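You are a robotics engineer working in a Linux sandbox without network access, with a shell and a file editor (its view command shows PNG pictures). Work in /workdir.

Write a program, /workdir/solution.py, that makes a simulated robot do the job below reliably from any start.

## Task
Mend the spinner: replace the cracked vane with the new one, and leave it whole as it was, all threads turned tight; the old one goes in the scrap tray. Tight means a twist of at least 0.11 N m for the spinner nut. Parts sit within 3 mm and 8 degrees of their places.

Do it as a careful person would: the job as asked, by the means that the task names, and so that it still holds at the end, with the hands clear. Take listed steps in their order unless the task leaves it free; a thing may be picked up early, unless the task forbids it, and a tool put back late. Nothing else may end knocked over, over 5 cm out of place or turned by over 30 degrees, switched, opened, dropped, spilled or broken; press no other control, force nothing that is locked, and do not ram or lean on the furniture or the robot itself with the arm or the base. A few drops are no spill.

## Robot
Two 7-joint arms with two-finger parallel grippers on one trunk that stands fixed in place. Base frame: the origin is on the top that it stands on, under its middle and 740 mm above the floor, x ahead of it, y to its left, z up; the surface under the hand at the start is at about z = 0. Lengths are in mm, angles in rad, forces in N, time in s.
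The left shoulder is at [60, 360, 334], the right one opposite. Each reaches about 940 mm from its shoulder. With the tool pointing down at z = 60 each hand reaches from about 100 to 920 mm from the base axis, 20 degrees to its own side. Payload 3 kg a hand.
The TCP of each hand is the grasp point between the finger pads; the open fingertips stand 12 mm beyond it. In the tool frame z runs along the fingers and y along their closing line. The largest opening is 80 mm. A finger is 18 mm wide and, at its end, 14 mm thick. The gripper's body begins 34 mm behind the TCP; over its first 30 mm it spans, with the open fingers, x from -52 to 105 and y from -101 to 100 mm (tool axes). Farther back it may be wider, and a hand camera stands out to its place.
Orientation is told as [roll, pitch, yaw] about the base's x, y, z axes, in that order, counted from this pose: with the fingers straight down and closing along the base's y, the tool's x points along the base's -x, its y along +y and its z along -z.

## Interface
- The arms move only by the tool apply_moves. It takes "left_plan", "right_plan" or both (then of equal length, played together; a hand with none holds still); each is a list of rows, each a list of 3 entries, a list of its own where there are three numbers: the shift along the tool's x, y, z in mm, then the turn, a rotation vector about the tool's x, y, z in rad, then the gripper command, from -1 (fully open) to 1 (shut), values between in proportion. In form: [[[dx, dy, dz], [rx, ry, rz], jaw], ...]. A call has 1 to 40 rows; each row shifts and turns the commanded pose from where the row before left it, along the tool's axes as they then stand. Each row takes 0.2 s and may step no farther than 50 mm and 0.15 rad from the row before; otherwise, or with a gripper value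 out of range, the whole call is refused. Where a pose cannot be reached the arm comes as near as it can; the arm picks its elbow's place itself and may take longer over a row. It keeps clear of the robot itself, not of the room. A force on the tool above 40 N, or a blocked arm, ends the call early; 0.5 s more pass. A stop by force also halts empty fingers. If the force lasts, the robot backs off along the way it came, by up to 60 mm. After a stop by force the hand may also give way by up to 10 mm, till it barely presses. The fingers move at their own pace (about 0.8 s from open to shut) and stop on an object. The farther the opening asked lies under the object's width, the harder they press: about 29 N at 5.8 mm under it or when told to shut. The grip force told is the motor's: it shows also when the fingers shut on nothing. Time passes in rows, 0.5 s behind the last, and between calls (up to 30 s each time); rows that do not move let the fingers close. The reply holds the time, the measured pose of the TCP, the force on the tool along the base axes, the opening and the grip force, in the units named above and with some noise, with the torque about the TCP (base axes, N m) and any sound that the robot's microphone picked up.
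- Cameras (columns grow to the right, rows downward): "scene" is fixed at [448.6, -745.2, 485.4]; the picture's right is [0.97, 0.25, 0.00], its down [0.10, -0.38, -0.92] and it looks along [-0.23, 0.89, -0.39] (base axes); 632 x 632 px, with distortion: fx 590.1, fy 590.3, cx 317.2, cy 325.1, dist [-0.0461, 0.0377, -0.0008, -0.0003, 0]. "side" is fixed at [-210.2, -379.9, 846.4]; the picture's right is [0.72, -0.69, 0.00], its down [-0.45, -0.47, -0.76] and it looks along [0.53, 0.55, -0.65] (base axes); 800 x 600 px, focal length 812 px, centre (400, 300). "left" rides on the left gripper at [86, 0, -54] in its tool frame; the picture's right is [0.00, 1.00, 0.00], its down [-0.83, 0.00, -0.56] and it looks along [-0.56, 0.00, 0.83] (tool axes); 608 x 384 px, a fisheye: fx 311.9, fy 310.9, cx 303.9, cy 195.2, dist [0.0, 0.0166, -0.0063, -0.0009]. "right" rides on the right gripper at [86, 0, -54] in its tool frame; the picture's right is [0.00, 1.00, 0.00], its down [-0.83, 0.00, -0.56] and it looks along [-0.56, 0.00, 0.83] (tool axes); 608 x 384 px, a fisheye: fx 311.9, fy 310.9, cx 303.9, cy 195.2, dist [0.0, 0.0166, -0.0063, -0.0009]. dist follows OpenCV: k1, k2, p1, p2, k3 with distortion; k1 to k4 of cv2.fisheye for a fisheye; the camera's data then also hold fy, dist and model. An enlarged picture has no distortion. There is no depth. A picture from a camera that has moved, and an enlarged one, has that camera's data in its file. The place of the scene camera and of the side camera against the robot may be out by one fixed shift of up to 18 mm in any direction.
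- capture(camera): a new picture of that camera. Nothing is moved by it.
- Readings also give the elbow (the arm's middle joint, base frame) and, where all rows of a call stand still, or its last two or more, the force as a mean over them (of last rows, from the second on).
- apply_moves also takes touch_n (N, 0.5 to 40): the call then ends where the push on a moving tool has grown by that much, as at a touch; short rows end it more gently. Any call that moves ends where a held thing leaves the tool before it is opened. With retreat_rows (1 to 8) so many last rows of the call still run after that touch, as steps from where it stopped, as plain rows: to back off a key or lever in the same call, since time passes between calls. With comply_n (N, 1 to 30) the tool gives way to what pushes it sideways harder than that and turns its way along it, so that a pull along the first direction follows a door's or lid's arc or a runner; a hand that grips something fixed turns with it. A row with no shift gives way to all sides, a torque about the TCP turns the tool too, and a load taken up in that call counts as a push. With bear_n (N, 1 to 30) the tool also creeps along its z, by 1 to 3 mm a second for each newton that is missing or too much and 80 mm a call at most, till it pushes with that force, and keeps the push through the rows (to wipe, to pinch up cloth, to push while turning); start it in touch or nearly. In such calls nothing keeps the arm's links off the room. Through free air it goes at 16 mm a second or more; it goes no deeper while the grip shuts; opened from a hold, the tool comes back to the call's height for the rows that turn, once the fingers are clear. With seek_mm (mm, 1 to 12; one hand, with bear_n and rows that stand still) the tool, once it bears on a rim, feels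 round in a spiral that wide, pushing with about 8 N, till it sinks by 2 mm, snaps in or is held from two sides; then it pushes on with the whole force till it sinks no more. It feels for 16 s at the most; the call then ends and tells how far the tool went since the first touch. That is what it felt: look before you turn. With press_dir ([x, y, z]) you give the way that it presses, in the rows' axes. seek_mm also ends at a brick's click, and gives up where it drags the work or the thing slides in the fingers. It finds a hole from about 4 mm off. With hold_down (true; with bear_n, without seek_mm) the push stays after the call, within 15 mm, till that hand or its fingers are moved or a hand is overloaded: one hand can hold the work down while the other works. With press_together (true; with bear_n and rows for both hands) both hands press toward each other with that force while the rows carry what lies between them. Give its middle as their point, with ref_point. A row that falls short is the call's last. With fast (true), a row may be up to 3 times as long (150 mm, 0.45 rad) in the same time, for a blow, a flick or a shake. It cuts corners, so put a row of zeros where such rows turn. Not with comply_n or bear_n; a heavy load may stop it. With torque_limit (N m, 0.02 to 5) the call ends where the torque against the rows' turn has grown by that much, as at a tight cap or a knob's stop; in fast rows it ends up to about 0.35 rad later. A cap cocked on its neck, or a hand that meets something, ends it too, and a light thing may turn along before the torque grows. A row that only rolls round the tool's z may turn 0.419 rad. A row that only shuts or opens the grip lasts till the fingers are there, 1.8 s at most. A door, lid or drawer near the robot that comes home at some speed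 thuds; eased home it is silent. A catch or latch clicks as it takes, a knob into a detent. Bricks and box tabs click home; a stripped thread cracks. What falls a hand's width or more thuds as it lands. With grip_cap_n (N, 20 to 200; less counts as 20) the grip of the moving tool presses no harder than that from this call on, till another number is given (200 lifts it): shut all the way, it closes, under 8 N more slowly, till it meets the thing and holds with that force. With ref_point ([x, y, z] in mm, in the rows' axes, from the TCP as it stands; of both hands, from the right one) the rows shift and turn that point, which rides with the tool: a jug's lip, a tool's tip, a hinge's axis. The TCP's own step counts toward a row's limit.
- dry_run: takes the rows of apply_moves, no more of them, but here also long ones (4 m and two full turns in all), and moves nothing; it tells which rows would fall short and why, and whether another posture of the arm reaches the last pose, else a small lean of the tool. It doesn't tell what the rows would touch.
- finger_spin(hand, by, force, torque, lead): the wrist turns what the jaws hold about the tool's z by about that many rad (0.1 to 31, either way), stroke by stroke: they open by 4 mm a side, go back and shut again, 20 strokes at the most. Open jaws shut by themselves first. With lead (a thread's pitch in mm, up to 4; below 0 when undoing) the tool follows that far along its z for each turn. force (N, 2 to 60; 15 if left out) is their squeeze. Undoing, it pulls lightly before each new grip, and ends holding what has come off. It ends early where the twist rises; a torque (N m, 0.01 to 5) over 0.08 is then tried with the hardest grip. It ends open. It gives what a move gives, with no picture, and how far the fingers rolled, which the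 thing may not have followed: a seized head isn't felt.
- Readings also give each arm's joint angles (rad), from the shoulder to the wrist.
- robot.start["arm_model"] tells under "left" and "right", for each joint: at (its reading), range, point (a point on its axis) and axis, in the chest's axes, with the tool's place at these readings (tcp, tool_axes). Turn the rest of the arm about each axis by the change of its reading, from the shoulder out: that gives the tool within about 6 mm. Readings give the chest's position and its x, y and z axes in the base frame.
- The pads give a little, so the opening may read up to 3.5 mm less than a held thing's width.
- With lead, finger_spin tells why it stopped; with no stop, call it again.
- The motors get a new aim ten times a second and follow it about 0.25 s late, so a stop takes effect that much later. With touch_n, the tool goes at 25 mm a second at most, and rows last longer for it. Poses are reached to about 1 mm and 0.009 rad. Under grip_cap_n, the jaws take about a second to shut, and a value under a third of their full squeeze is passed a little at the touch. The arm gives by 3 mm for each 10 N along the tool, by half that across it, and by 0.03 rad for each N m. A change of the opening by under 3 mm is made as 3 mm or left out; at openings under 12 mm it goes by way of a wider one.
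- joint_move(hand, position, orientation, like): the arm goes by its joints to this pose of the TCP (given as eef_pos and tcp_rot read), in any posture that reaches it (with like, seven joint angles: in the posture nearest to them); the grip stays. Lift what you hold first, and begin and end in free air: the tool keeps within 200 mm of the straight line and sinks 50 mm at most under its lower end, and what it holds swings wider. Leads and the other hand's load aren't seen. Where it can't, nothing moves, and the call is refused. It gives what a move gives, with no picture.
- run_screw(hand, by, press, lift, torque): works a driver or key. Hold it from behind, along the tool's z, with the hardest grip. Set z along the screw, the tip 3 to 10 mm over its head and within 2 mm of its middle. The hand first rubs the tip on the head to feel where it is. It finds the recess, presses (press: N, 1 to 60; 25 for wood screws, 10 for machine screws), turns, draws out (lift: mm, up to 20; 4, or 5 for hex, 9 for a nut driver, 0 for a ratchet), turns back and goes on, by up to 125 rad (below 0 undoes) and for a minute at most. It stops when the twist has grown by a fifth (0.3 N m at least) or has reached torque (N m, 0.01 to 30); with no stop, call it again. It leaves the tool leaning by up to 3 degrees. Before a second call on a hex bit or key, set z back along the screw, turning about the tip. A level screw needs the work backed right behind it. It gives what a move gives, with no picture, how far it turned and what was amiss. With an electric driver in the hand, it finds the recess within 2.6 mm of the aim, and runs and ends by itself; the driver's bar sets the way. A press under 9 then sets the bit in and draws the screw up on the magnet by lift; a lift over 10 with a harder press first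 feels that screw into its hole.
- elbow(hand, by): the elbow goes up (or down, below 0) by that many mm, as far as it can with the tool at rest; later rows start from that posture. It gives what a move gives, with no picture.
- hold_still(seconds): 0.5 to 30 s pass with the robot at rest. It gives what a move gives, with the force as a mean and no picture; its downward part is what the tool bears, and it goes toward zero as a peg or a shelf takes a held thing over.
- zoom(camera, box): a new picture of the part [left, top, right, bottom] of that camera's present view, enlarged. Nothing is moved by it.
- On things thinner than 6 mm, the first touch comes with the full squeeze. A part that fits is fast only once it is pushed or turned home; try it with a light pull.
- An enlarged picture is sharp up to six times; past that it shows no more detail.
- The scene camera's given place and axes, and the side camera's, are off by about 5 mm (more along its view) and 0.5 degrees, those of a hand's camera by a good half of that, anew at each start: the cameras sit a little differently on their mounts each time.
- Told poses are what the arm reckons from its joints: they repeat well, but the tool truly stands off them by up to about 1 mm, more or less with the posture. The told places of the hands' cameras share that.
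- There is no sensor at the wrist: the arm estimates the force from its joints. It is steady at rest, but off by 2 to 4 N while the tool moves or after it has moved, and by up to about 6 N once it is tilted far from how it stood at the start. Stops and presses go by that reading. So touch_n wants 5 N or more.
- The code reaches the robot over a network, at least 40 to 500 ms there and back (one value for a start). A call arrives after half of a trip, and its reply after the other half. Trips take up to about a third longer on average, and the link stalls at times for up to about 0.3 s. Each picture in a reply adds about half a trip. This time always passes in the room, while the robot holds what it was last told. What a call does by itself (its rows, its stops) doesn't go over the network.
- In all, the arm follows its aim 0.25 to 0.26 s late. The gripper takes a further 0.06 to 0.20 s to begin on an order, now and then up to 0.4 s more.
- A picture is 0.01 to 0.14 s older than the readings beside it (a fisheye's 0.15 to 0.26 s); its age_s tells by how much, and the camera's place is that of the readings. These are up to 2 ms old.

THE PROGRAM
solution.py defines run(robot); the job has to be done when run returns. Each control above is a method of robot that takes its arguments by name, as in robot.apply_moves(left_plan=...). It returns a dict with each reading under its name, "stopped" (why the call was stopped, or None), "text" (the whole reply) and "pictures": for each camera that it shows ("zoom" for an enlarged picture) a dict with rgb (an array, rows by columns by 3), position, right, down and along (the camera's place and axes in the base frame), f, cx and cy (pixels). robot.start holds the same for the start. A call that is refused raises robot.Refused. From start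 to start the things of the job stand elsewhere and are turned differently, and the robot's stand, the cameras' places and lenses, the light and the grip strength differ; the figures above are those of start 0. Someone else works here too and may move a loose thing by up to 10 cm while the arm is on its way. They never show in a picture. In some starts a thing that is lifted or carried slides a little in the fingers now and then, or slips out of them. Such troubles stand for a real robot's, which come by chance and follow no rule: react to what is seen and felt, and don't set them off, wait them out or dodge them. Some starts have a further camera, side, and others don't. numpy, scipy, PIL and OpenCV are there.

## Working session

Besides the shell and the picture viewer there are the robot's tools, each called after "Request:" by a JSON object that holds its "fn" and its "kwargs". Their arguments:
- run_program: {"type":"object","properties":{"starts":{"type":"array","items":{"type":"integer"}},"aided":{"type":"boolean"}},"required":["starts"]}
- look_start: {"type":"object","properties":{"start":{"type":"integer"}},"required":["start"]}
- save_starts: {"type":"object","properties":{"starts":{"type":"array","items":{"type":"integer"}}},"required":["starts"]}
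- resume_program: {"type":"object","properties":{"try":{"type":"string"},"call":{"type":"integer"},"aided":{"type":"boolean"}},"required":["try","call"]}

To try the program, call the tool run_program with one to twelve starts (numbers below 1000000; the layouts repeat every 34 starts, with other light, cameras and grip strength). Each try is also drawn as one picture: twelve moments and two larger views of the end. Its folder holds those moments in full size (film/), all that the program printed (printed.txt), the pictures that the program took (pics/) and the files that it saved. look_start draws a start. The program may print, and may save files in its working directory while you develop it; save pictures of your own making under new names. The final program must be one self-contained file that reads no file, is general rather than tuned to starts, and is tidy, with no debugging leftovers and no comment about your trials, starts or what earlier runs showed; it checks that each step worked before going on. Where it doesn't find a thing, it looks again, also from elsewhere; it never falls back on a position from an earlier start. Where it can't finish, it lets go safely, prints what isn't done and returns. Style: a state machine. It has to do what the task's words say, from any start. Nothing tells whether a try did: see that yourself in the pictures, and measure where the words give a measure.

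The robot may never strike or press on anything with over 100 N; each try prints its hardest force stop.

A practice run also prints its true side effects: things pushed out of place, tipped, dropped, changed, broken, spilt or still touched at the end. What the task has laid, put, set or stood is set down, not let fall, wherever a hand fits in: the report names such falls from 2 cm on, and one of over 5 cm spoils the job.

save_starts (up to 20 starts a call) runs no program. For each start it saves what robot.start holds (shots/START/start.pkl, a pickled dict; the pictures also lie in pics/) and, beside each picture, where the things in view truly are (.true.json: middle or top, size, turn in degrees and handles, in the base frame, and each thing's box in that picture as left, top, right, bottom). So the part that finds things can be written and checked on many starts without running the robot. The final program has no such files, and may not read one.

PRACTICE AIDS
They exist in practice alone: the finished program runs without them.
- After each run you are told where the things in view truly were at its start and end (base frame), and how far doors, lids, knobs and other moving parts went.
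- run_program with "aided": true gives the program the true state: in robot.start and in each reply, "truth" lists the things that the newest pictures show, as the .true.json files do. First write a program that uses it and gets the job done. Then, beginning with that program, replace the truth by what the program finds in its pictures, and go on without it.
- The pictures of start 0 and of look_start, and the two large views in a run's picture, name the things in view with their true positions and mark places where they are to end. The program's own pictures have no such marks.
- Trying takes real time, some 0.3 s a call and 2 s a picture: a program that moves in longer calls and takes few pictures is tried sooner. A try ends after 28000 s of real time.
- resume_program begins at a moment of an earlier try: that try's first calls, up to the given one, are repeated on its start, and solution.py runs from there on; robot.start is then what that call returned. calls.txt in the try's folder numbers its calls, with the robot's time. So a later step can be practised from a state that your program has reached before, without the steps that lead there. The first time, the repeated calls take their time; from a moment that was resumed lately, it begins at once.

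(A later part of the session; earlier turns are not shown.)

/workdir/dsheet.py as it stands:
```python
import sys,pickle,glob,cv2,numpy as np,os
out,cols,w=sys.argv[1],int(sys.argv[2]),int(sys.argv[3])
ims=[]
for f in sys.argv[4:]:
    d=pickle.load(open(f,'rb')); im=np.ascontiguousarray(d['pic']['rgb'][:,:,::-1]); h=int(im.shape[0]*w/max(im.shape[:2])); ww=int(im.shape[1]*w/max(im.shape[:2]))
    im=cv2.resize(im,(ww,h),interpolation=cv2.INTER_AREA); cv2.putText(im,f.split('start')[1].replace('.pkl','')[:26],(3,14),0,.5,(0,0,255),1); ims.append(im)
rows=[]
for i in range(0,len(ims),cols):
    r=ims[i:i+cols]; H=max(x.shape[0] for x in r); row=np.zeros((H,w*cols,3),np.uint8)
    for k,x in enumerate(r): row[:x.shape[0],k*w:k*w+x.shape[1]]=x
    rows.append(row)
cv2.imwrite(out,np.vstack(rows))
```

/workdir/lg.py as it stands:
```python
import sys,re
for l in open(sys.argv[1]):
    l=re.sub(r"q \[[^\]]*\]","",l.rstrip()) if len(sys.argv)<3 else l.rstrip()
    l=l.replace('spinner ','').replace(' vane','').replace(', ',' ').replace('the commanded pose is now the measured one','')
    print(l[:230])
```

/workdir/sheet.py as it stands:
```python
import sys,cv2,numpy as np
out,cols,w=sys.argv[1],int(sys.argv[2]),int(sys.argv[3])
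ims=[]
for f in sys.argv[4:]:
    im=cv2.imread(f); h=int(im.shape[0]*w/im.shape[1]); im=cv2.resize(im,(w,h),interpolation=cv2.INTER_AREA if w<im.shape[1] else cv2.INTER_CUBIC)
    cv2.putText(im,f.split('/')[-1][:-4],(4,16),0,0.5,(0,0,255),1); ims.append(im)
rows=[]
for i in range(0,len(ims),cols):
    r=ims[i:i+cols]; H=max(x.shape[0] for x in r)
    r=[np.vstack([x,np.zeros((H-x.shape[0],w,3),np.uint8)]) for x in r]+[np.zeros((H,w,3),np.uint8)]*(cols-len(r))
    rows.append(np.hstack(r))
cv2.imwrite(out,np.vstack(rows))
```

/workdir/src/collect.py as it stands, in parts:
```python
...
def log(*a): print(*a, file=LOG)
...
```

Request:
{"fn": "run_program", "kwargs": {"starts": [1,3,4,5,6,7,8,10,11,13,14,15], "aided": true}}

```text
start 1: the program ran to its end; ended at 156 s after 87 calls; force stops 0; side effects: none; picture: runs/011_start1/film.png
truly, at the start (base frame, mm): spinner foot middle [141.0, 106.0, 108.0], turned -147.0 degrees; red vane middle [141.0, 106.0, 62.0], turned -147.0 degrees; vane spacer middle [141.0, 106.0, 89.0], turned -147.0 degrees; new vane middle [312.0, 339.0, 29.0], turned -91.0 degrees; vane spacer middle [141.0, 106.0, 143.0], turned -147.0 degrees; green vane middle [141.0, 106.0, 170.0], turned -147.0 degrees; thrust washer middle [141.0, 106.0, 194.0], turned -147.0 degrees; spinner nut middle [141.0, 106.0, 208.0], turned -147.0 degrees; cracked vane middle [141.0, 106.0, 116.0], turned -147.0 degrees; scrap top [337.0, -179.0, 4.0], turned -94.0 degrees; spinner leaflet middle [553.0, 69.0, 133.0], turned -91.0 degrees
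truly, at the end (base frame, mm): spinner foot middle [141.0, 106.0, 108.0], turned -147.0 degrees; red vane middle [141.0, 106.0, 62.0], turned -147.0 degrees; vane spacer middle [141.0, 106.0, 89.0], turned -147.0 degrees; new vane middle [312.0, 339.0, 29.0], turned -91.0 degrees; vane spacer middle [351.0, 268.0, 16.0], turned -82.0 degrees; green vane middle [428.0, 383.0, 29.0], turned -76.0 degrees; thrust washer middle [485.0, -380.0, 5.0], turned -170.0 degrees; spinner nut middle [543.0, -343.0, 7.0], turned 72.0 degrees; cracked vane middle [141.0, 106.0, 116.0], turned -147.0 degrees; scrap top [337.0, -179.0, 4.0], turned -94.0 degrees; vane board middle [311.0, 339.0, 12.0], turned -91.0 degrees; scrap tray middle [337.0, -179.0, 15.0], turned -94.0 degrees; spinner leaflet middle [553.0, 69.0, 133.0], turned -91.0 degrees
QUIT over failed None

start 3: the program ran to its end; ended at 359 s after 219 calls; force stops 0; side effects: none; picture: runs/011_start3/film.png
truly, at the start (base frame, mm): spinner foot middle [299.0, 27.0, 108.0], turned -114.0 degrees; red vane middle [299.0, 27.0, 62.0], turned -114.0 degrees; vane spacer middle [299.0, 27.0, 89.0], turned -114.0 degrees; new vane middle [323.0, 324.0, 29.0], turned -89.0 degrees; vane spacer middle [299.0, 27.0, 143.0], turned -114.0 degrees; green vane middle [299.0, 27.0, 170.0], turned -114.0 degrees; thrust washer middle [299.0, 27.0, 194.0], turned -114.0 degrees; spinner nut middle [299.0, 27.0, 208.0], turned -114.0 degrees; cracked vane middle [299.0, 27.0, 116.0], turned -114.0 degrees; scrap top [299.0, -219.0, 4.0], turned -122.0 degrees; spinner leaflet middle [574.0, 64.0, 133.0], turned -89.0 degrees
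truly, at the end (base frame, mm): spinner foot middle [299.0, 27.0, 108.0], turned -114.0 degrees; red vane middle [299.0, 27.0, 62.0], turned -114.0 degrees; vane spacer middle [299.0, 27.0, 89.0], turned -114.0 degrees; new vane middle [299.0, 27.0, 116.0], turned -114.0 degrees; vane spacer middle [299.0, 27.0, 143.0], turned -115.0 degrees; green vane middle [299.0, 27.0, 170.0], turned -115.0 degrees; thrust washer middle [299.0, 27.0, 194.0], turned -105.0 degrees; spinner nut middle [299.0, 27.0, 208.0], turned -72.0 degrees; cracked vane middle [299.0, -220.0, 24.0], turned -122.0 degrees; scrap top [299.0, -219.0, 4.0], turned -122.0 degrees; spinner leaflet middle [574.0, 64.0, 133.0], turned -89.0 degrees; vane board middle [322.0, 325.0, 12.0], turned -89.0 degrees

start 4: the program ran to its end; ended at 408 s after 219 calls; force stops 0; side effects: none; picture: runs/011_start4/film.png
truly, at the start (base frame, mm): spinner foot middle [204.0, 71.0, 108.0], turned -126.0 degrees; red vane middle [204.0, 71.0, 62.0], turned -126.0 degrees; vane spacer middle [204.0, 71.0, 89.0], turned -126.0 degrees; new vane middle [316.0, 349.0, 29.0], turned -89.0 degrees; vane spacer middle [204.0, 71.0, 143.0], turned -126.0 degrees; green vane middle [204.0, 71.0, 170.0], turned -126.0 degrees; thrust washer middle [204.0, 71.0, 194.0], turned -126.0 degrees; spinner nut middle [204.0, 71.0, 208.0], turned -126.0 degrees; cracked vane middle [204.0, 71.0, 116.0], turned -126.0 degrees; scrap top [344.0, -210.0, 4.0], turned -79.0 degrees; spinner leaflet middle [568.0, 89.0, 133.0], turned -89.0 degrees; scrap tray middle [344.0, -210.0, 15.0], turned -79.0 degrees
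truly, at the end (base frame, mm): spinner foot middle [203.0, 71.0, 108.0], turned -131.0 degrees; red vane middle [203.0, 71.0, 62.0], turned -131.0 degrees; vane spacer middle [203.0, 71.0, 89.0], turned -131.0 degrees; new vane middle [203.0, 71.0, 116.0], turned -131.0 degrees; vane spacer middle [203.0, 72.0, 143.0], turned -131.0 degrees; green vane middle [203.0, 71.0, 170.0], turned -131.0 degrees; thrust washer middle [203.0, 71.0, 194.0], turned -131.0 degrees; spinner nut middle [203.0, 71.0, 208.0], turned -3.0 degrees; cracked vane middle [344.0, -211.0, 24.0], turned -144.0 degrees; scrap top [344.0, -210.0, 4.0], turned -79.0 degrees; spinner leaflet middle [568.0, 89.0, 133.0], turned -89.0 degrees; vane board middle [316.0, 349.0, 12.0], turned -89.0 degrees

start 5: the program ran to its end; ended at 119 s after 64 calls; force stops 0; side effects: none; picture: runs/011_start5/film.png
truly, at the start (base frame, mm): spinner foot middle [204.0, 32.0, 108.0], turned -112.0 degrees; red vane middle [204.0, 32.0, 62.0], turned -112.0 degrees; vane spacer middle [204.0, 32.0, 89.0], turned -112.0 degrees; new vane middle [296.0, 325.0, 29.0], turned -86.0 degrees; vane spacer middle [204.0, 32.0, 143.0], turned -112.0 degrees; green vane middle [204.0, 32.0, 170.0], turned -112.0 degrees; thrust washer middle [204.0, 32.0, 194.0], turned -112.0 degrees; spinner nut middle [204.0, 32.0, 208.0], turned -112.0 degrees; cracked vane middle [204.0, 32.0, 116.0], turned -112.0 degrees; scrap top [307.0, -193.0, 4.0], turned -84.0 degrees; spinner leaflet middle [561.0, 78.0, 133.0], turned -86.0 degrees
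truly, at the end (base frame, mm): spinner foot middle [204.0, 32.0, 108.0], turned -112.0 degrees; red vane middle [204.0, 32.0, 62.0], turned -112.0 degrees; vane spacer middle [204.0, 32.0, 89.0], turned -112.0 degrees; new vane middle [296.0, 325.0, 29.0], turned -86.0 degrees; vane spacer middle [204.0, 32.0, 143.0], turned -112.0 degrees; green vane middle [380.0, 331.0, 29.0], turned -95.0 degrees; thrust washer middle [485.0, -381.0, 5.0], turned -125.0 degrees; spinner nut middle [541.0, -345.0, 7.0], turned 124.0 degrees; cracked vane middle [204.0, 32.0, 116.0], turned -112.0 degrees; scrap top [307.0, -193.0, 4.0], turned -84.0 degrees; vane board middle [296.0, 325.0, 12.0], turned -86.0 degrees; spinner leaflet middle [561.0, 78.0, 133.0], turned -86.0 degrees
QUIT over failed stopped in row 12 (left hand): the held thing left the tool; the commanded pose is now the measured one

start 6: the program ran to its end; ended at 368 s after 219 calls; force stops 0; side effects: none; picture: runs/011_start6/film.png
truly, at the start (base frame, mm): spinner foot middle [200.0, 71.0, 108.0], turned -107.0 degrees; red vane middle [200.0, 71.0, 62.0], turned -107.0 degrees; vane spacer middle [200.0, 71.0, 89.0], turned -107.0 degrees; new vane middle [296.0, 308.0, 29.0], turned -85.0 degrees; vane spacer middle [200.0, 71.0, 143.0], turned -107.0 degrees; green vane middle [200.0, 71.0, 170.0], turned -107.0 degrees; thrust washer middle [200.0, 71.0, 194.0], turned -107.0 degrees; spinner nut middle [200.0, 71.0, 208.0], turned -107.0 degrees; cracked vane middle [200.0, 71.0, 116.0], turned -107.0 degrees; scrap top [317.0, -212.0, 4.0], turned -99.0 degrees; spinner leaflet middle [563.0, 63.0, 133.0], turned -85.0 degrees; scrap tray middle [317.0,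 -212.0, 15.0], turned -99.0 degrees
truly, at the end (base frame, mm): spinner foot middle [201.0, 69.0, 108.0], turned -102.0 degrees; red vane middle [201.0, 69.0, 62.0], turned -102.0 degrees; vane spacer middle [201.0, 69.0, 89.0], turned -102.0 degrees; new vane middle [201.0, 69.0, 116.0], turned -102.0 degrees; vane spacer middle [201.0, 69.0, 143.0], turned -102.0 degrees; green vane middle [201.0, 69.0, 170.0], turned -100.0 degrees; thrust washer middle [201.0, 69.0, 194.0], turned -96.0 degrees; spinner nut middle [201.0, 69.0, 208.0], turned 23.0 degrees; cracked vane middle [317.0, -212.0, 24.0], turned -118.0 degrees; scrap top [317.0, -212.0, 4.0], turned -99.0 degrees; spinner leaflet middle [563.0, 63.0, 133.0], turned -85.0 degrees; vane board middle [296.0, 308.0, 12.0], turned -85.0 degrees

start 7: the program ran to its end; ended at 358 s after 219 calls; force stops 0; side effects: none; picture: runs/011_start7/film.png
truly, at the start (base frame, mm): spinner foot middle [240.0, 86.0, 108.0], turned -97.0 degrees; red vane middle [240.0, 86.0, 62.0], turned -97.0 degrees; vane spacer middle [240.0, 86.0, 89.0], turned -97.0 degrees; new vane middle [311.0, 314.0, 29.0], turned -87.0 degrees; vane spacer middle [240.0, 86.0, 143.0], turned -97.0 degrees; green vane middle [240.0, 86.0, 170.0], turned -97.0 degrees; thrust washer middle [240.0, 86.0, 194.0], turned -97.0 degrees; spinner nut middle [240.0, 86.0, 208.0], turned -97.0 degrees; cracked vane middle [240.0, 86.0, 116.0], turned -97.0 degrees; scrap top [318.0, -193.0, 4.0], turned -97.0 degrees; spinner leaflet middle [568.0, 59.0, 133.0], turned -88.0 degrees; scrap tray middle [318.0, -193.0, 15.0], turned -97.0 degrees
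truly, at the end (base frame, mm): spinner foot middle [239.0, 85.0, 108.0], turned -112.0 degrees; red vane middle [239.0, 85.0, 62.0], turned -111.0 degrees; vane spacer middle [239.0, 85.0, 89.0], turned -111.0 degrees; new vane middle [239.0, 85.0, 116.0], turned -111.0 degrees; vane spacer middle [239.0, 85.0, 143.0], turned -134.0 degrees; green vane middle [239.0, 85.0, 170.0], turned -111.0 degrees; thrust washer middle [239.0, 85.0, 194.0], turned -111.0 degrees; spinner nut middle [239.0, 85.0, 208.0], turned 19.0 degrees; cracked vane middle [319.0, -193.0, 24.0], turned -110.0 degrees; scrap top [318.0, -193.0, 4.0], turned -97.0 degrees; spinner leaflet middle [568.0, 59.0, 133.0], turned -88.0 degrees; vane board middle [310.0, 314.0, 12.0], turned -88.0 degrees

start 8: the program ran to its end; ended at 417 s after 219 calls; force stops 0; side effects: none; picture: runs/011_start8/film.png
truly, at the start (base frame, mm): spinner foot middle [176.0, 124.0, 108.0], turned -113.0 degrees; red vane middle [176.0, 124.0, 62.0], turned -113.0 degrees; vane spacer middle [176.0, 124.0, 89.0], turned -113.0 degrees; new vane middle [312.0, 335.0, 29.0], turned -89.0 degrees; vane spacer middle [176.0, 124.0, 143.0], turned -113.0 degrees; green vane middle [176.0, 124.0, 170.0], turned -113.0 degrees; thrust washer middle [176.0, 124.0, 194.0], turned -113.0 degrees; spinner nut middle [176.0, 124.0, 208.0], turned -113.0 degrees; cracked vane middle [176.0, 124.0, 116.0], turned -113.0 degrees; scrap top [319.0, -215.0, 4.0], turned -82.0 degrees; spinner leaflet middle [563.0, 74.0, 133.0], turned -89.0 degrees; vane board middle [312.0, 335.0, 12.0], turned -89.0 degrees
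truly, at the end (base frame, mm): spinner foot middle [176.0, 124.0, 108.0], turned -128.0 degrees; red vane middle [177.0, 124.0, 62.0], turned -128.0 degrees; vane spacer middle [177.0, 124.0, 89.0], turned -128.0 degrees; new vane middle [176.0, 124.0, 116.0], turned -128.0 degrees; vane spacer middle [176.0, 124.0, 143.0], turned -128.0 degrees; green vane middle [177.0, 124.0, 170.0], turned -127.0 degrees; thrust washer middle [176.0, 124.0, 194.0], turned -129.0 degrees; spinner nut middle [176.0, 124.0, 208.0], turned -5.0 degrees; cracked vane middle [319.0, -215.0, 24.0], turned -135.0 degrees; scrap top [319.0, -215.0, 4.0], turned -82.0 degrees; spinner leaflet middle [563.0, 74.0, 133.0], turned -89.0 degrees; vane board middle [312.0, 335.0, 12.0], turned -89.0 degrees

start 10: the program ran to its end; ended at 415 s after 219 calls; force stops 0; side effects: none; picture: runs/011_start10/film.png
truly, at the start (base frame, mm): spinner foot middle [281.0, 0.0, 108.0], turned -146.0 degrees; red vane middle [281.0, 0.0, 62.0], turned -146.0 degrees; vane spacer middle [281.0, 0.0, 89.0], turned -146.0 degrees; new vane middle [313.0, 354.0, 29.0], turned -90.0 degrees; vane spacer middle [281.0, 0.0, 143.0], turned -146.0 degrees; green vane middle [281.0, 0.0, 170.0], turned -146.0 degrees; thrust washer middle [281.0, 0.0, 194.0], turned -146.0 degrees; spinner nut middle [281.0, 0.0, 208.0], turned -146.0 degrees; cracked vane middle [281.0, 0.0, 116.0], turned -146.0 degrees; scrap top [310.0, -206.0, 4.0], turned -84.0 degrees; spinner leaflet middle [558.0, 87.0, 133.0], turned -90.0 degrees; vane board middle [313.0, 354.0, 12.0], turned -90.0 degrees
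truly, at the end (base frame, mm): spinner foot middle [280.0, 0.0, 108.0], turned -150.0 degrees; red vane middle [281.0, 0.0, 62.0], turned -150.0 degrees; vane spacer middle [281.0, 0.0, 89.0], turned -150.0 degrees; new vane middle [280.0, 0.0, 116.0], turned -150.0 degrees; vane spacer middle [281.0, -1.0, 143.0], turned -150.0 degrees; green vane middle [280.0, -1.0, 170.0], turned -150.0 degrees; thrust washer middle [280.0, 0.0, 194.0], turned -148.0 degrees; spinner nut middle [280.0, 0.0, 208.0], turned -16.0 degrees; cracked vane middle [311.0, -205.0, 24.0], turned 96.0 degrees; scrap top [310.0, -206.0, 4.0], turned -84.0 degrees; spinner leaflet middle [558.0, 87.0, 133.0], turned -90.0 degrees; vane board middle [313.0, 354.0, 12.0], turned -90.0 degrees

start 11: the program ran to its end; ended at 374 s after 219 calls; force stops 0; side effects: none; picture: runs/011_start11/film.png
truly, at the start (base frame, mm): spinner foot middle [227.0, 20.0, 108.0], turned -28.0 degrees; red vane middle [227.0, 20.0, 62.0], turned -28.0 degrees; vane spacer middle [227.0, 20.0, 89.0], turned -28.0 degrees; new vane middle [339.0, 329.0, 29.0], turned -94.0 degrees; vane spacer middle [227.0, 20.0, 143.0], turned -28.0 degrees; green vane middle [227.0, 20.0, 170.0], turned -28.0 degrees; thrust washer middle [227.0, 20.0, 194.0], turned -28.0 degrees; spinner nut middle [227.0, 20.0, 208.0], turned -28.0 degrees; cracked vane middle [227.0, 20.0, 116.0], turned -28.0 degrees; scrap top [293.0, -176.0, 4.0], turned -89.0 degrees; spinner leaflet middle [565.0, 45.0, 133.0], turned -94.0 degrees
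truly, at the end (base frame, mm): spinner foot middle [227.0, 21.0, 108.0], turned -23.0 degrees; red vane middle [227.0, 21.0, 62.0], turned -23.0 degrees; vane spacer middle [227.0, 21.0, 89.0], turned -23.0 degrees; new vane middle [227.0, 21.0, 116.0], turned 157.0 degrees; vane spacer middle [227.0, 21.0, 143.0], turned -23.0 degrees; green vane middle [228.0, 21.0, 170.0], turned -23.0 degrees; thrust washer middle [227.0, 21.0, 194.0], turned -25.0 degrees; spinner nut middle [227.0, 21.0, 208.0], turned 26.0 degrees; cracked vane middle [293.0, -177.0, 24.0], turned -105.0 degrees; scrap top [293.0, -176.0, 4.0], turned -89.0 degrees; spinner leaflet middle [565.0, 45.0, 133.0], turned -94.0 degrees; vane board middle [339.0, 329.0, 12.0], turned -94.0 degrees

start 13: the program ran to its end; ended at 355 s after 225 calls; force stops 0; side effects: none; picture: runs/011_start13/film.png
truly, at the start (base frame, mm): spinner foot middle [221.0, 78.0, 108.0], turned -89.0 degrees; red vane middle [221.0, 78.0, 62.0], turned -89.0 degrees; vane spacer middle [221.0, 78.0, 89.0], turned -89.0 degrees; new vane middle [315.0, 310.0, 29.0], turned -89.0 degrees; vane spacer middle [221.0, 78.0, 143.0], turned -89.0 degrees; green vane middle [221.0, 78.0, 170.0], turned -89.0 degrees; thrust washer middle [221.0, 78.0, 194.0], turned -89.0 degrees; spinner nut middle [221.0, 78.0, 208.0], turned -89.0 degrees; cracked vane middle [221.0, 78.0, 116.0], turned -89.0 degrees; scrap top [342.0, -164.0, 4.0], turned -91.0 degrees; spinner leaflet middle [565.0, 48.0, 133.0], turned -89.0 degrees; vane board middle [314.0, 310.0, 12.0], turned -89.0 degrees
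truly, at the end (base frame, mm): spinner foot middle [221.0, 78.0, 108.0], turned -91.0 degrees; red vane middle [221.0, 78.0, 62.0], turned -91.0 degrees; vane spacer middle [221.0, 78.0, 89.0], turned -91.0 degrees; new vane middle [221.0, 78.0, 116.0], turned -91.0 degrees; vane spacer middle [221.0, 78.0, 143.0], turned -88.0 degrees; green vane middle [221.0, 78.0, 170.0], turned -91.0 degrees; thrust washer middle [221.0, 78.0, 194.0], turned -95.0 degrees; spinner nut middle [221.0, 78.0, 208.0], turned 33.0 degrees; cracked vane middle [342.0, -164.0, 24.0], turned -105.0 degrees; scrap top [342.0, -164.0, 4.0], turned -91.0 degrees; spinner leaflet middle [574.0, 35.0, 133.0], turned -91.0 degrees; vane board middle [314.0, 310.0, 12.0], turned -89.0 degrees; scrap tray middle [342.0, -164.0, 15.0], turned -91.0 degrees

start 14: the program ran to its end; ended at 454 s after 219 calls; force stops 0; side effects: none; picture: runs/011_start14/film.png
truly, at the start (base frame, mm): spinner foot middle [254.0, 28.0, 108.0], turned -115.0 degrees; red vane middle [254.0, 28.0, 62.0], turned -115.0 degrees; vane spacer middle [254.0, 28.0, 89.0], turned -115.0 degrees; new vane middle [342.0, 345.0, 29.0], turned -98.0 degrees; vane spacer middle [254.0, 28.0, 143.0], turned -115.0 degrees; green vane middle [254.0, 28.0, 170.0], turned -115.0 degrees; thrust washer middle [254.0, 28.0, 194.0], turned -115.0 degrees; spinner nut middle [254.0, 28.0, 208.0], turned -115.0 degrees; cracked vane middle [254.0, 28.0, 116.0], turned -115.0 degrees; scrap top [307.0, -190.0, 4.0], turned -86.0 degrees; spinner leaflet middle [549.0, 48.0, 133.0], turned -98.0 degrees
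truly, at the end (base frame, mm): spinner foot middle [252.0, 29.0, 108.0], turned -124.0 degrees; red vane middle [252.0, 29.0, 62.0], turned -124.0 degrees; vane spacer middle [252.0, 29.0, 89.0], turned -124.0 degrees; new vane middle [252.0, 29.0, 116.0], turned -124.0 degrees; vane spacer middle [252.0, 29.0, 143.0], turned -123.0 degrees; green vane middle [252.0, 29.0, 170.0], turned -124.0 degrees; thrust washer middle [252.0, 29.0, 194.0], turned -105.0 degrees; spinner nut middle [252.0, 29.0, 208.0], turned 6.0 degrees; cracked vane middle [308.0, -190.0, 24.0], turned -123.0 degrees; scrap top [307.0, -190.0, 4.0], turned -86.0 degrees; spinner leaflet middle [549.0, 48.0, 133.0], turned -98.0 degrees; vane board middle [342.0, 345.0, 12.0], turned -98.0 degrees

start 15: the program ran to its end; ended at 377 s after 219 calls; force stops 0; side effects: none; picture: runs/011_start15/film.png
truly, at the start (base frame, mm): spinner foot middle [345.0, 107.0, 108.0], turned -53.0 degrees; red vane middle [345.0, 107.0, 62.0], turned -53.0 degrees; vane spacer middle [345.0, 107.0, 89.0], turned -53.0 degrees; new vane middle [306.0, 338.0, 29.0], turned -88.0 degrees; vane spacer middle [345.0, 107.0, 143.0], turned -53.0 degrees; green vane middle [345.0, 107.0, 170.0], turned -53.0 degrees; thrust washer middle [345.0, 107.0, 194.0], turned -53.0 degrees; spinner nut middle [345.0, 107.0, 208.0], turned -53.0 degrees; cracked vane middle [345.0, 107.0, 116.0], turned -53.0 degrees; scrap top [342.0, -209.0, 4.0], turned -87.0 degrees; spinner leaflet middle [561.0, 80.0, 133.0], turned -88.0 degrees; scrap tray middle [342.0, -209.0, 15.0], turned -87.0 degrees; vane board middle [306.0, 339.0, 12.0], turned -88.0 degrees
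truly, at the end (base frame, mm): spinner foot middle [345.0, 108.0, 108.0], turned -52.0 degrees; red vane middle [345.0, 108.0, 62.0], turned -52.0 degrees; vane spacer middle [345.0, 108.0, 89.0], turned -52.0 degrees; new vane middle [345.0, 108.0, 116.0], turned -53.0 degrees; vane spacer middle [345.0, 108.0, 143.0], turned -53.0 degrees; green vane middle [345.0, 108.0, 170.0], turned -54.0 degrees; thrust washer middle [345.0, 108.0, 194.0], turned -53.0 degrees; spinner nut middle [345.0, 108.0, 208.0], turned 72.0 degrees; cracked vane middle [342.0, -210.0, 24.0], turned -106.0 degrees; scrap top [342.0, -209.0, 4.0], turned -87.0 degrees; spinner leaflet middle [561.0, 80.0, 133.0], turned -88.0 degrees; vane board middle [306.0, 339.0, 12.0], turned -88.0 degrees
```

```bash
cd /workdir; python3 lg.py runs/011_start5/log.txt | tail -8 | cut -c1-220; echo; python3 lg.py runs/011_start1/log.txt q | tail -3 | cut -c1-220; echo; python3 lg.py runs/011_start13/log.txt | grep -B3 -A3 -E "leaflet \[57|LOST" | cut -c1-200; echo; cat > slides.py <<'E'
import re,sys,glob,numpy as np
G=dict(nut=13.4,washer=13.4,green=41,spacer=16.5,cracked=41,new=41)
for f in sorted(glob.glob(sys.argv[1]+'/log.txt')):
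    out=[];last=None;call=''
    for l in open(f):
        if l.startswith('#'): call=' '.join(l.split()[:4])
        if ' shut ' in l: last=None
        m=re.match(r'\s+in hand (\w+) \[(.*)\] tilt (\S+) relyaw (\S+)',l)
        if m:
            v=np.r_[[float(x) for x in m[2].split()],float(m[3]),float(m[4])]
            ref=last if last is not None else np.r_[v[0],0,-G[m[1]],0,v[4]]
            d=v-ref
            if abs(d[0])>2 or abs(d[2])>2 or abs(d[3])>2 or (abs(d[4])>4 and G[m[1]]>30): out.append(f'{call} {m[1]} {d.round(1).tolist()}')
            last=v
    print(f.split('/')[1],out)
E
python3 slides.py 'runs/01[01]*'; grep -h dry runs/011_start3/log.txt
```

```text
#59 110.7 l down green [204.9 31.6 191.3] [-0.002 0.785 -0.376] F [-1.0 -1.3 0.9] M 0.02 o 35.1 0.0 
#61 112.0 l shut [204.9 31.6 191.1] [-0.002 0.785 -0.376] F [-1.0 -1.2 0.9] M 0.02 o 21.1 33.1 
#62 115.8 l lift [205.3 32.1 272.3] [-0.002 0.784 -0.377] F [-0.8 0.3 -3.6] M -0.08 o 21.1 33.0 
      >> green [204 32 251 -112 0]
      in hand green [ -0.2  -0.2 -41.3] tilt 0 relyaw 89
#64 118.8 l over [406.9 375.9 290.5] [0.002 0.789 0.321] F [-0.3 -1.2 -0.6] M -0.05 o 0.0 25.9  ['heard: thud' 'stopped in row 12 (left hand): the held thing left the tool; ']
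      >> green [380 331 29 -95 0]
QUIT over failed stopped in row 12 (left hand): the held thing left the tool; 

#86 152.6 l rest [400.7 400.7 399.6] [-0.004 0.527 0.002] F [0.4 0.1 -1.6] M -0.08 o 31.1 0.0 q [-0.2 -0.3 0.1 2.2 -0.0 1.8 -0.1]
#87 156.4 r over [153.9 79.9 296.7] [0.01 0.773 1.828] F [-0.2 -3.2 1.1] M 0.17 o 34.8 0.0 q [0.4 0.5 1.2 1.9 -0.5 1.9 -0.0]
QUIT over failed None

      >> spacer [425 267 16 -76 0]; leaflet [568 45 133 -90 0]
#128 204.0 l over [426.9 267.1 75.5] [0.005 0.784 0.173] F [-1.6 -0.5 -2.4] M -0.17 o 31.1 0.0 
#131 206.9 l down spacer [426.4 266.8 31.8] [0.005 0.78 0.175] F [-1.7 -0.6 -0.6] M -0.19 o 31.1 0.2  ["stopped in row 5 (left hand): the force on the tool changed by as much as was asked; the command
      >> green [431 356 29 -67 2]; leaflet [574 35 133 -91 0]
#133 208.3 l shut [426.5 266.9 31.8] [0.005 0.78 0.175] F [-1.8 -0.2 -1.7] M -0.19 o 16.7 33.9 
      >> green [430 356 29 -67 1]
#134 209.8 l lift [426.7 267.1 55.2] [-0.005 0.789 0.168] F [-1.9 -0.8 -3.3] M -0.2 o 16.7 34.1 

010_start0 ['#189 278.9 r over nut [-2.2, -0.7, 0.2, 1.0, 0.0]']
010_start1 []
010_start12 []
010_start17 ['#64 146.1 l over green [-0.1, 0.5, -5.1, 1.0, -3.0]', '#189 365.8 r over nut [-0.2, 0.5, -2.3, 1.0, 0.0]']
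010_start19 ['#117 197.2 l on new [-0.6, 0.0, -0.3, 0.0, 8.0]']
010_start2 []
010_start3 []
010_start9 []
011_start1 []
011_start10 []
011_start11 ['#95 177.1 r over cracked [0.0, 0.8, -0.8, 1.0, -179.0]']
011_start13 ['#134 209.8 l lift spacer [0.0, -0.8, -6.7, 1.0, 0.0]', '#181 262.4 r on washer [-0.2, 0.0, 0.8, 4.0, -1.0]']
011_start14 []
011_start15 []
011_start3 ['#149 237.2 l over green [-0.2, 0.6, 1.1, -1.0, 179.0]', '#155 242.4 l on green [0.0, -1.2, -0.5, 0.0, -179.0]']
011_start4 []
011_start5 []
011_start6 ['#64 119.5 l over green [-0.5, 0.5, 0.8, 0.0, 180.0]', '#111 189.4 l over new [0.3, 0.4, -0.6, 0.0, -179.0]', '#149 235.1 l over green [0.6, 0.0, 0.1, 1.0, -179.0]']
011_start7 ['#64 117.0 l over green [-0.5, 0.1, -0.7, 0.0, -7.0]']
011_start8 []
#9 dry right every row is in reach {'stopped': None, 'every row is in reach': ''}
```

```bash
cd /workdir && python3 lg.py runs/011_start13/log.txt | grep -B8 -m1 "spacer \[425" | cut -c1-200;  python3 lg.py runs/011_start7/log.txt | grep -A9 -m1 "#62" | cut -c1-200; ls runs/011_start5/film; python3 sheet.py my/s1.png 3 520 $(ls runs/011_start5/film/* | tail -3)
```

```text
      in hand new [ -2.4   0.5 -40.3] tilt 0 relyaw -89
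#119 194.8 l open [223.4 77.5 136.3] [0.004 0.784 -0.002] F [-1.3 1.2 -1.6] M -0.04 o 35.1 0.1 
#120 196.3 l up [223.0 78.1 250.2] [-0.009 0.782 -0.009] F [-1.4 -0.3 -2.5] M -0.19 o 35.1 0.0 
#122 199.5 l over [358.0 241.8 74.1] [-0.004 0.789 0.159] F [-1.6 1.0 -2.0] M -0.11 o 31.1 0.0 
      >> spacer [392 254 16 -77 0]
      >> spacer [403 258 16 -76 1]
      >> spacer [413 262 16 -75 0]
#125 203.1 l over [415.2 262.3 74.8] [-0.004 0.789 0.161] F [-1.1 -0.1 -2.2] M -0.04 o 31.1 0.1  ['the left wrist leant on something up to 12 N']
      >> spacer [425 267 16 -76 0]; leaflet [568 45 133 -90 0]
#62 113.2 l lift [241.2 86.3 272.3] [0.0 0.784 -0.12] F [-0.8 2.5 -0.9] M 0.16 o 21.0 43.6 
      >> green [240 86 251 -97 0]
      in hand green [ -1.2  -0.4 -41.3] tilt 0 relyaw 90
#64 117.0 l over [426.5 362.8 85.0] [-0.002 0.787 0.281] F [-1.3 2.2 0.8] M 0.28 o 20.6 44.4 
      >> green [425 362 63 -81 0]
      in hand green [ -1.7  -0.3 -42. ] tilt 0 relyaw 83
#67 119.2 l set [425.6 363.7 51.2] [-0.002 0.789 0.283] F [-2.3 0.5 4.9] M 0.25 o 20.8 43.9 
      >> green [424 363 29 -81 0]
#68 120.5 l open [425.5 363.7 51.2] [-0.003 0.782 0.281] F [-0.7 0.8 0.3] M 0.28 o 34.8 0.1 
#69 121.7 l up [425.3 363.5 99.0] [-0.002 0.784 0.284] F [-0.8 1.5 -0.6] M 0.11 o 34.8 0.1 
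00_0s.png
01_6s.png
02_17s.png
03_24s.png
04_37s.png
05_50s.png
06_63s.png
07_80s.png
08_92s.png
09_97s.png
10_111s.png
11_119s.png
```

View /workdir/my/s1.png

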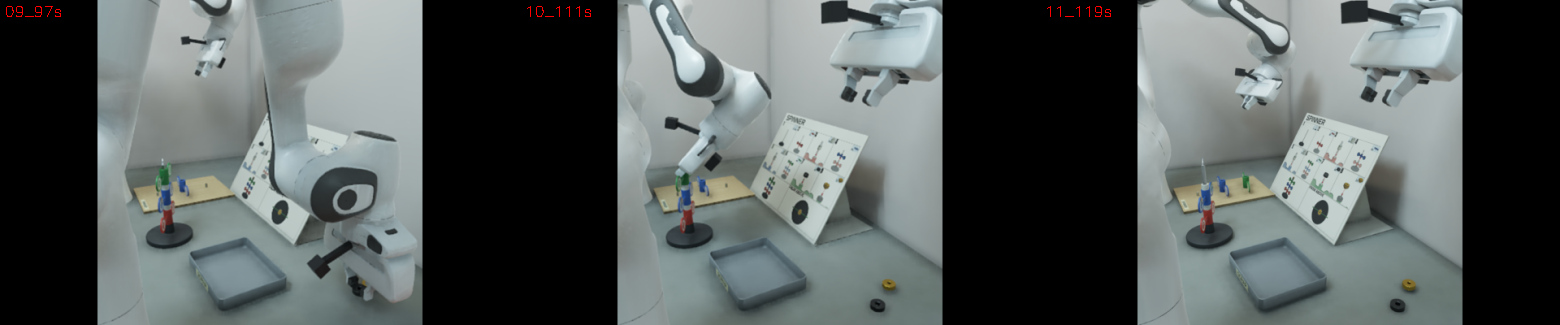

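```bash
cd /workdir && cat > data.py <<'E'
import pickle,glob,os,re,numpy as np
def runs(pat='01[01]'): return [d for d in sorted(glob.glob(f'/workdir/runs/{pat}_start*')) if len(glob.glob(d+'/d*.pkl'))>20]
def load(d,pat):
    for f in sorted(glob.glob(d+'/d*.pkl')):
        if re.search(pat,os.path.basename(f)[5:-4]):
            r=pickle.load(open(f,'rb')); r['file']=f; r['name']=f.split('start',1)[1][:-4]; yield r
E
python3 - <<'E'
from data import *
d=runs()[0]
for r in list(load(d,''))[:100:4]:
    p=r['pic']; print(r['name'],r['arm'],(r['R'].T@(p['position']-r['p'])).round(2),(r['R'].T@p['along']).round(3),round(p['f']),p['cx'],p['cy'],p['rgb'].shape,r['box'],p.get('age_s'))
E
python3 dsheet.py my/s1.png 6 260 runs/011_start{1,4,8}/d00[1245]*.pkl runs/011_start{10,14,15}/d00[1245]*.pkl; du -sh runs; df -h . | tail -1
```

```text
0/d000_start left [ 86.69  -0.16 -54.67] [-0.562 -0.003  0.827] 312 303.9 195.2 (384, 608, 3) None 0.198
0/d004_pad right [ 86.11  -0.27 -54.03] [-0.562 -0.002  0.827] 1322 950.5 -285.6 (608, 608, 3) [126, 261, 226, 361] 0.25
0/d008_full_nut right [ 8.609e+01  1.000e-02 -5.433e+01] [-0.563 -0.003  0.826] 312 303.9 195.2 (384, 608, 3) None 0.25
0/d012_held_nut right [ 86.27   0.37 -54.25] [-0.563 -0.     0.826] 1075 297.1 -170.0 (608, 608, 3) [230, 248, 381, 384] 0.259
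0/d016_full_washer right [ 85.92  -0.43 -54.37] [-0.562 -0.002  0.827] 312 303.9 195.2 (384, 608, 3) None 0.25
0/d020_full_carried_washer right [ 85.98  -0.14 -54.55] [-0.561 -0.002  0.828] 312 303.9 195.2 (384, 608, 3) None 0.254
0/d024_hover_green left [ 86.44   0.22 -54.44] [-0.564 -0.003  0.826] 536 302.2 141.9 (608, 608, 3) [162, 152, 447, 384] 0.211
0/d028_carried_green left [ 86.93   0.24 -54.75] [-0.563 -0.001  0.826] 334 301.5 215.0 (608, 608, 3) [99, 116, 511, 384] 0.2
0/d032_at_spacer left [ 86.64  -0.12 -54.23] [-0.563 -0.002  0.827] 1091 309.9 -165.5 (608, 608, 3) [230, 242, 375, 384] 0.207
0/d036_put_spacer left [ 8.644e+01 -2.000e-02 -5.429e+01] [-0.562 -0.     0.827] 1370 293.4 -176.5 (608, 608, 3) [246, 235, 366, 355] 0.205
0/d040_held_cracked right [ 86.34  -0.19 -54.04] [-0.561 -0.001  0.828] 333 300.5 215.8 (608, 608, 3) [99, 115, 512, 384] 0.242
0/d044_full_new left [ 86.83   0.12 -54.19] [-0.563 -0.001  0.826] 312 303.9 195.2 (384, 608, 3) None 0.223
0/d048_full_beside_new left [ 86.79   0.34 -54.22] [-0.563 -0.001  0.826] 312 303.9 195.2 (384, 608, 3) None 0.201
0/d052_on_new left [ 86.73   0.13 -54.48] [-0.561 -0.002  0.828] 1098 294.8 -172.6 (608, 608, 3) [232, 244, 380, 384] 0.224
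0/d056_at_spacer left [ 86.57   0.11 -53.83] [-0.563 -0.001  0.826] 1097 292.8 -170.2 (608, 608, 3) [233, 243, 380, 384] 0.209
0/d060_carried_spacer left [ 8.711e+01 -1.000e-02 -5.401e+01] [-0.563 -0.     0.826] 1122 305.6 -191.4 (608, 608, 3) [231, 249, 376, 384] 0.224
0/d064_full_green left [ 86.95   0.25 -53.97] [-0.563 -0.001  0.827] 312 303.9 195.2 (384, 608, 3) None 0.2
0/d068_full_beside_green left [ 8.693e+01  3.000e-02 -5.416e+01] [-0.563 -0.001  0.827] 312 303.9 195.2 (384, 608, 3) None 0.207
0/d072_on_green left [ 8.686e+01  4.000e-02 -5.409e+01] [-0.562 -0.001  0.827] 1102 288.3 -174.5 (608, 608, 3) [234, 244, 381, 384] 0.204
0/d076_at_washer right [ 86.05   0.   -54.41] [-0.563 -0.003  0.827] 1072 297.1 -151.9 (608, 608, 3) [232, 239, 379, 384] 0.237
0/d080_carried_washer right [ 86.56   0.14 -53.95] [-0.562 -0.003  0.827] 1072 297.1 -151.9 (608, 608, 3) [232, 239, 379, 384] 0.262
0/d084_full_nut right [ 86.29  -0.2  -54.27] [-0.563 -0.003  0.827] 312 303.9 195.2 (384, 608, 3) None 0.254
0/d088_full_beside_nut right [ 8.627e+01  1.000e-02 -5.454e+01] [-0.563 -0.     0.827] 312 303.9 195.2 (384, 608, 3) None 0.252
0/d092_on_nut right [ 86.11   0.38 -54.1 ] [-0.563 -0.001  0.826] 1083 294.9 -171.4 (608, 608, 3) [231, 247, 381, 384] 0.251
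0/d096_fitted_nut right [ 86.04  -0.44 -54.23] [-0.562 -0.003  0.827] 1182 269.2 74.8 (608, 608, 3) [238, 176, 386, 324] 0.249
2.5G	runs
/dev/vda        252G  4.0G   78G   5% /
```

View /workdir/my/s1.png

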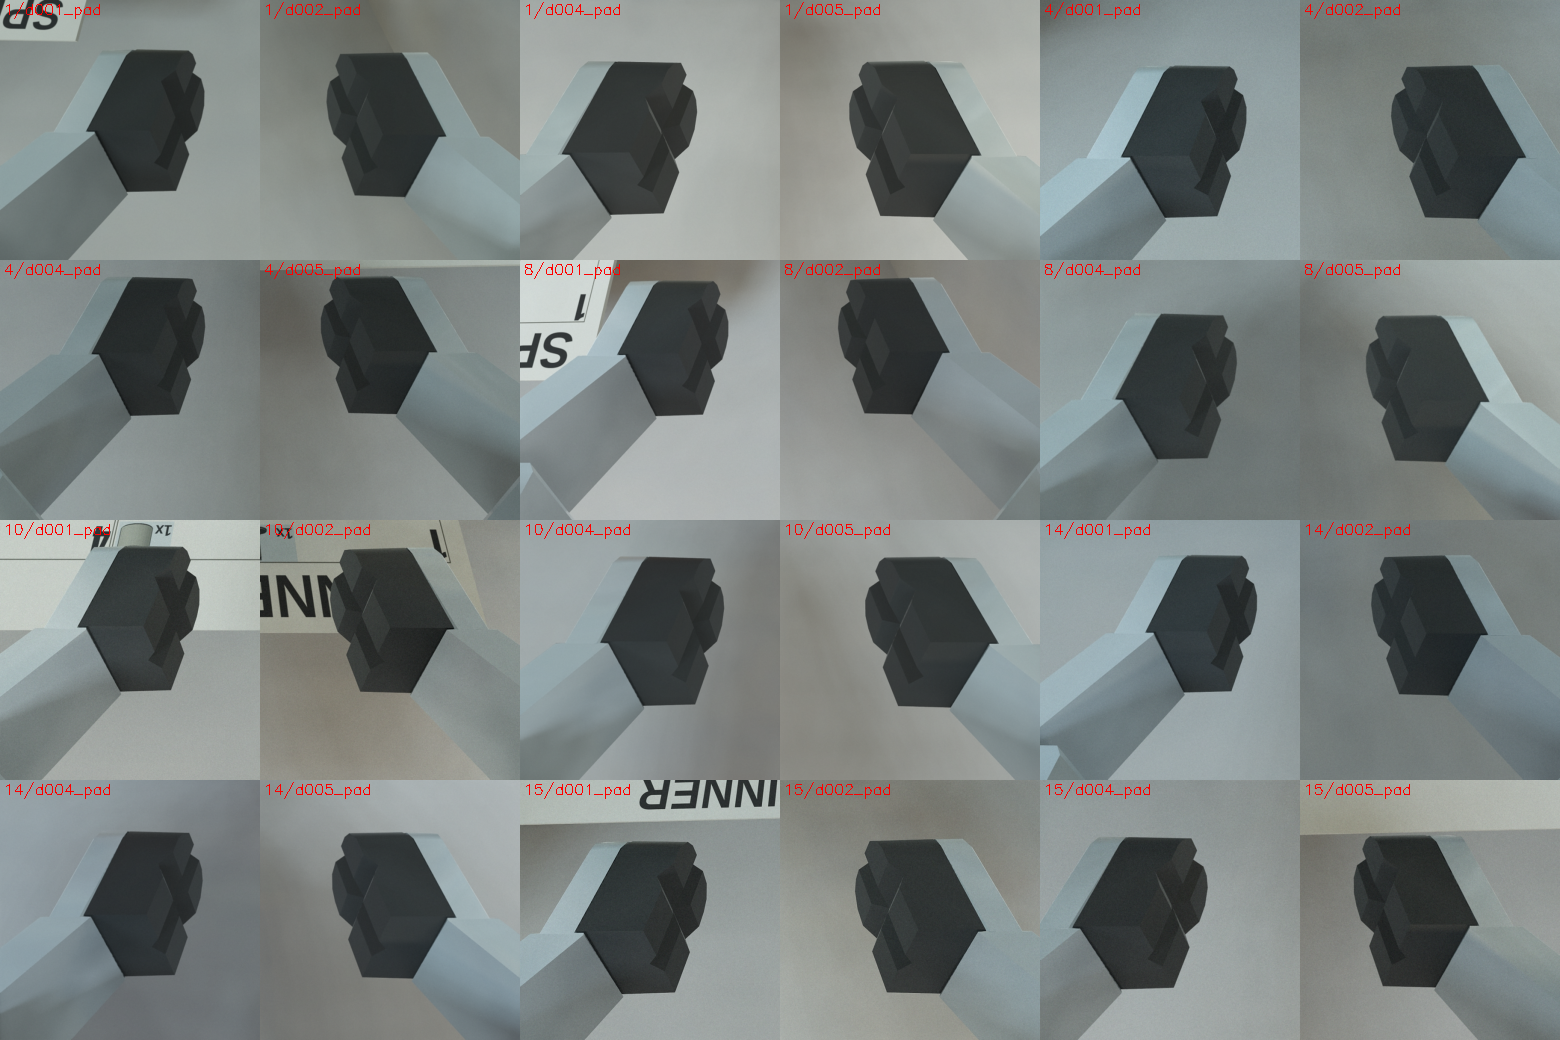

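```bash
cd /workdir && python3 - <<'E'
from data import *
from scipy.spatial.transform import Rotation as Rot
A=[];B=[];C=[]
for d in runs()[:8]:
    rs=[dict(arm=r['arm'],tag=r['tag'],p=r['p'],R=r['R'],c=np.array(r['pic']['position']),M=np.c_[r['pic']['right'],r['pic']['down'],r['pic']['along']]) for r in load(d,'^(hover|at|held|put|aligned|on|fitted|spun|undone)')]
    for arm in ('left','right'):
        q=[r for r in rs if r['arm']==arm]
        off=np.array([r['R'].T@(r['c']-r['p']) for r in q]); m=Rot.from_matrix([r['R'].T@r['M'] for r in q]).mean().as_matrix()
        for r in q:
            Rc=r['M']@m.T; r['Rc']=Rc; r['pc']=r['c']-Rc@off.mean(0)
            A.append([r['R'][2,1],Rc[2,1]]); C.append(r['pc']-r['p'])
        for a,b in zip(q,q[1:]):
            if a['tag'].startswith('hover') and b['tag'].startswith('at') : B.append(np.r_[(b['p']-a['p'])[:2],(b['pc']-a['pc'])[:2]])
A=np.array(A);B=np.array(B)
print('roll sd eef/cam',A.std(0),np.corrcoef(A.T)[0,1]); print('hover->at drift sd eef/cam',B.std(0)); print('diff',np.std(C,0))
print(np.round(A[:30]*1000,1).T)
E
grep -h '^#' runs/011_start3/log.txt | head -3;  python3 -c "
import pickle;d=pickle.load(open('/workdir/shots/3/start.pkl','rb'));print(d['text']);print(d['left_joint angles'],d['arm_model']['left']['at'],d['pictures']['left']['position'],d['pictures']['left']['along'])"
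```

```text
roll sd eef/cam [0.00250545 0.00258482] 0.9209975132283282
hover->at drift sd eef/cam [0.62811569 0.5227225  0.53638567 0.51800304]
diff [0.2291345  0.23451084 0.25391872]
[[ 2.8  1.4  1.4  3.5 -5.  -5.   3.5 -1.4  1.4  1.4  1.4 -3.5  4.3  3.6
   1.4  1.4  1.4 -6.4  2.1  2.8  0.   0.  -0.   3.5  2.1  2.1 -3.  -3.
  -2.  -2. ]
 [ 1.2  0.5  1.2  3.9 -4.5 -5.2  3.9 -0.5  1.6  1.4  1.3 -4.3  3.3  3.9
   1.8  1.6  1.5 -6.1  2.7  2.8 -0.1  0.2  0.1  4.2  2.3  2.9 -3.6 -3.8
   0.6  0.2]]
#7 2.8 l rest [399.6, 399.9, 400.5] [0.0, 0.522, -0.002] F [0.3, 0.9, -0.8] M -0.11 o 80.0 0.0 q [-0.0, -0.3, -0.1, 2.2, -0.1, 1.8, -0.1] 
#9 dry right every row is in reach {'stopped': None, 'every row is in reach': ''}
#10 5.8 r over [329.7, 40.1, 399.6] [-0.005, 0.59, -0.003] F [1.5, 0.8, 0.2] M 0.09 o 80.0 0.1 q [0.4, 0.0, 0.4, 1.9, 0.4, 1.7, 0.8] 
clock: 0.0
left_eef_pos: [569.0, 257.3, 451.9]
left_tcp_rot: [0.0, 0.0, 0.0]
left_ft_force: [0.0, 0.0, 0.0]
left_moment: [0.0, 0.0, 0.0]
left_opening: 80.0
left_grip_force: 0.1
left_joint angles: [0.087, -0.138, 0.105, 1.918, 0.014, 1.361, 0.188]
left_elbow: [96.9, 348.0, 658.0]
right_eef_pos: [543.7, -264.3, 457.1]
right_tcp_rot: [0.0, 0.002, 0.0]
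right_ft_force: [0.0, 0.0, 0.0]
right_moment: [0.0, 0.0, 0.0]
right_opening: 80.0
right_grip_force: 0.0
right_joint angles: [0.086, -0.218, 0.099, 1.99, 0.021, 1.37, 0.178]
right_elbow: [71.0, -351.2, 660.1]
chest position: [0.0, -0.1, 333.9]
chest axes: [[1.0, 0.0, 0.0], [0.0, 1.0, 0.0], [0.0, 0.0, 1.0]]
head pan, tilt: [0.086, 1.187]
[0.087, -0.138, 0.105, 1.918, 0.014, 1.361, 0.188] [0.08744, -0.13858, 0.1042, 1.91864, 0.01484, 1.36118, 0.1878] [482.4 256.9 506.6] [ 0.561   0.0011 -0.8278]
```

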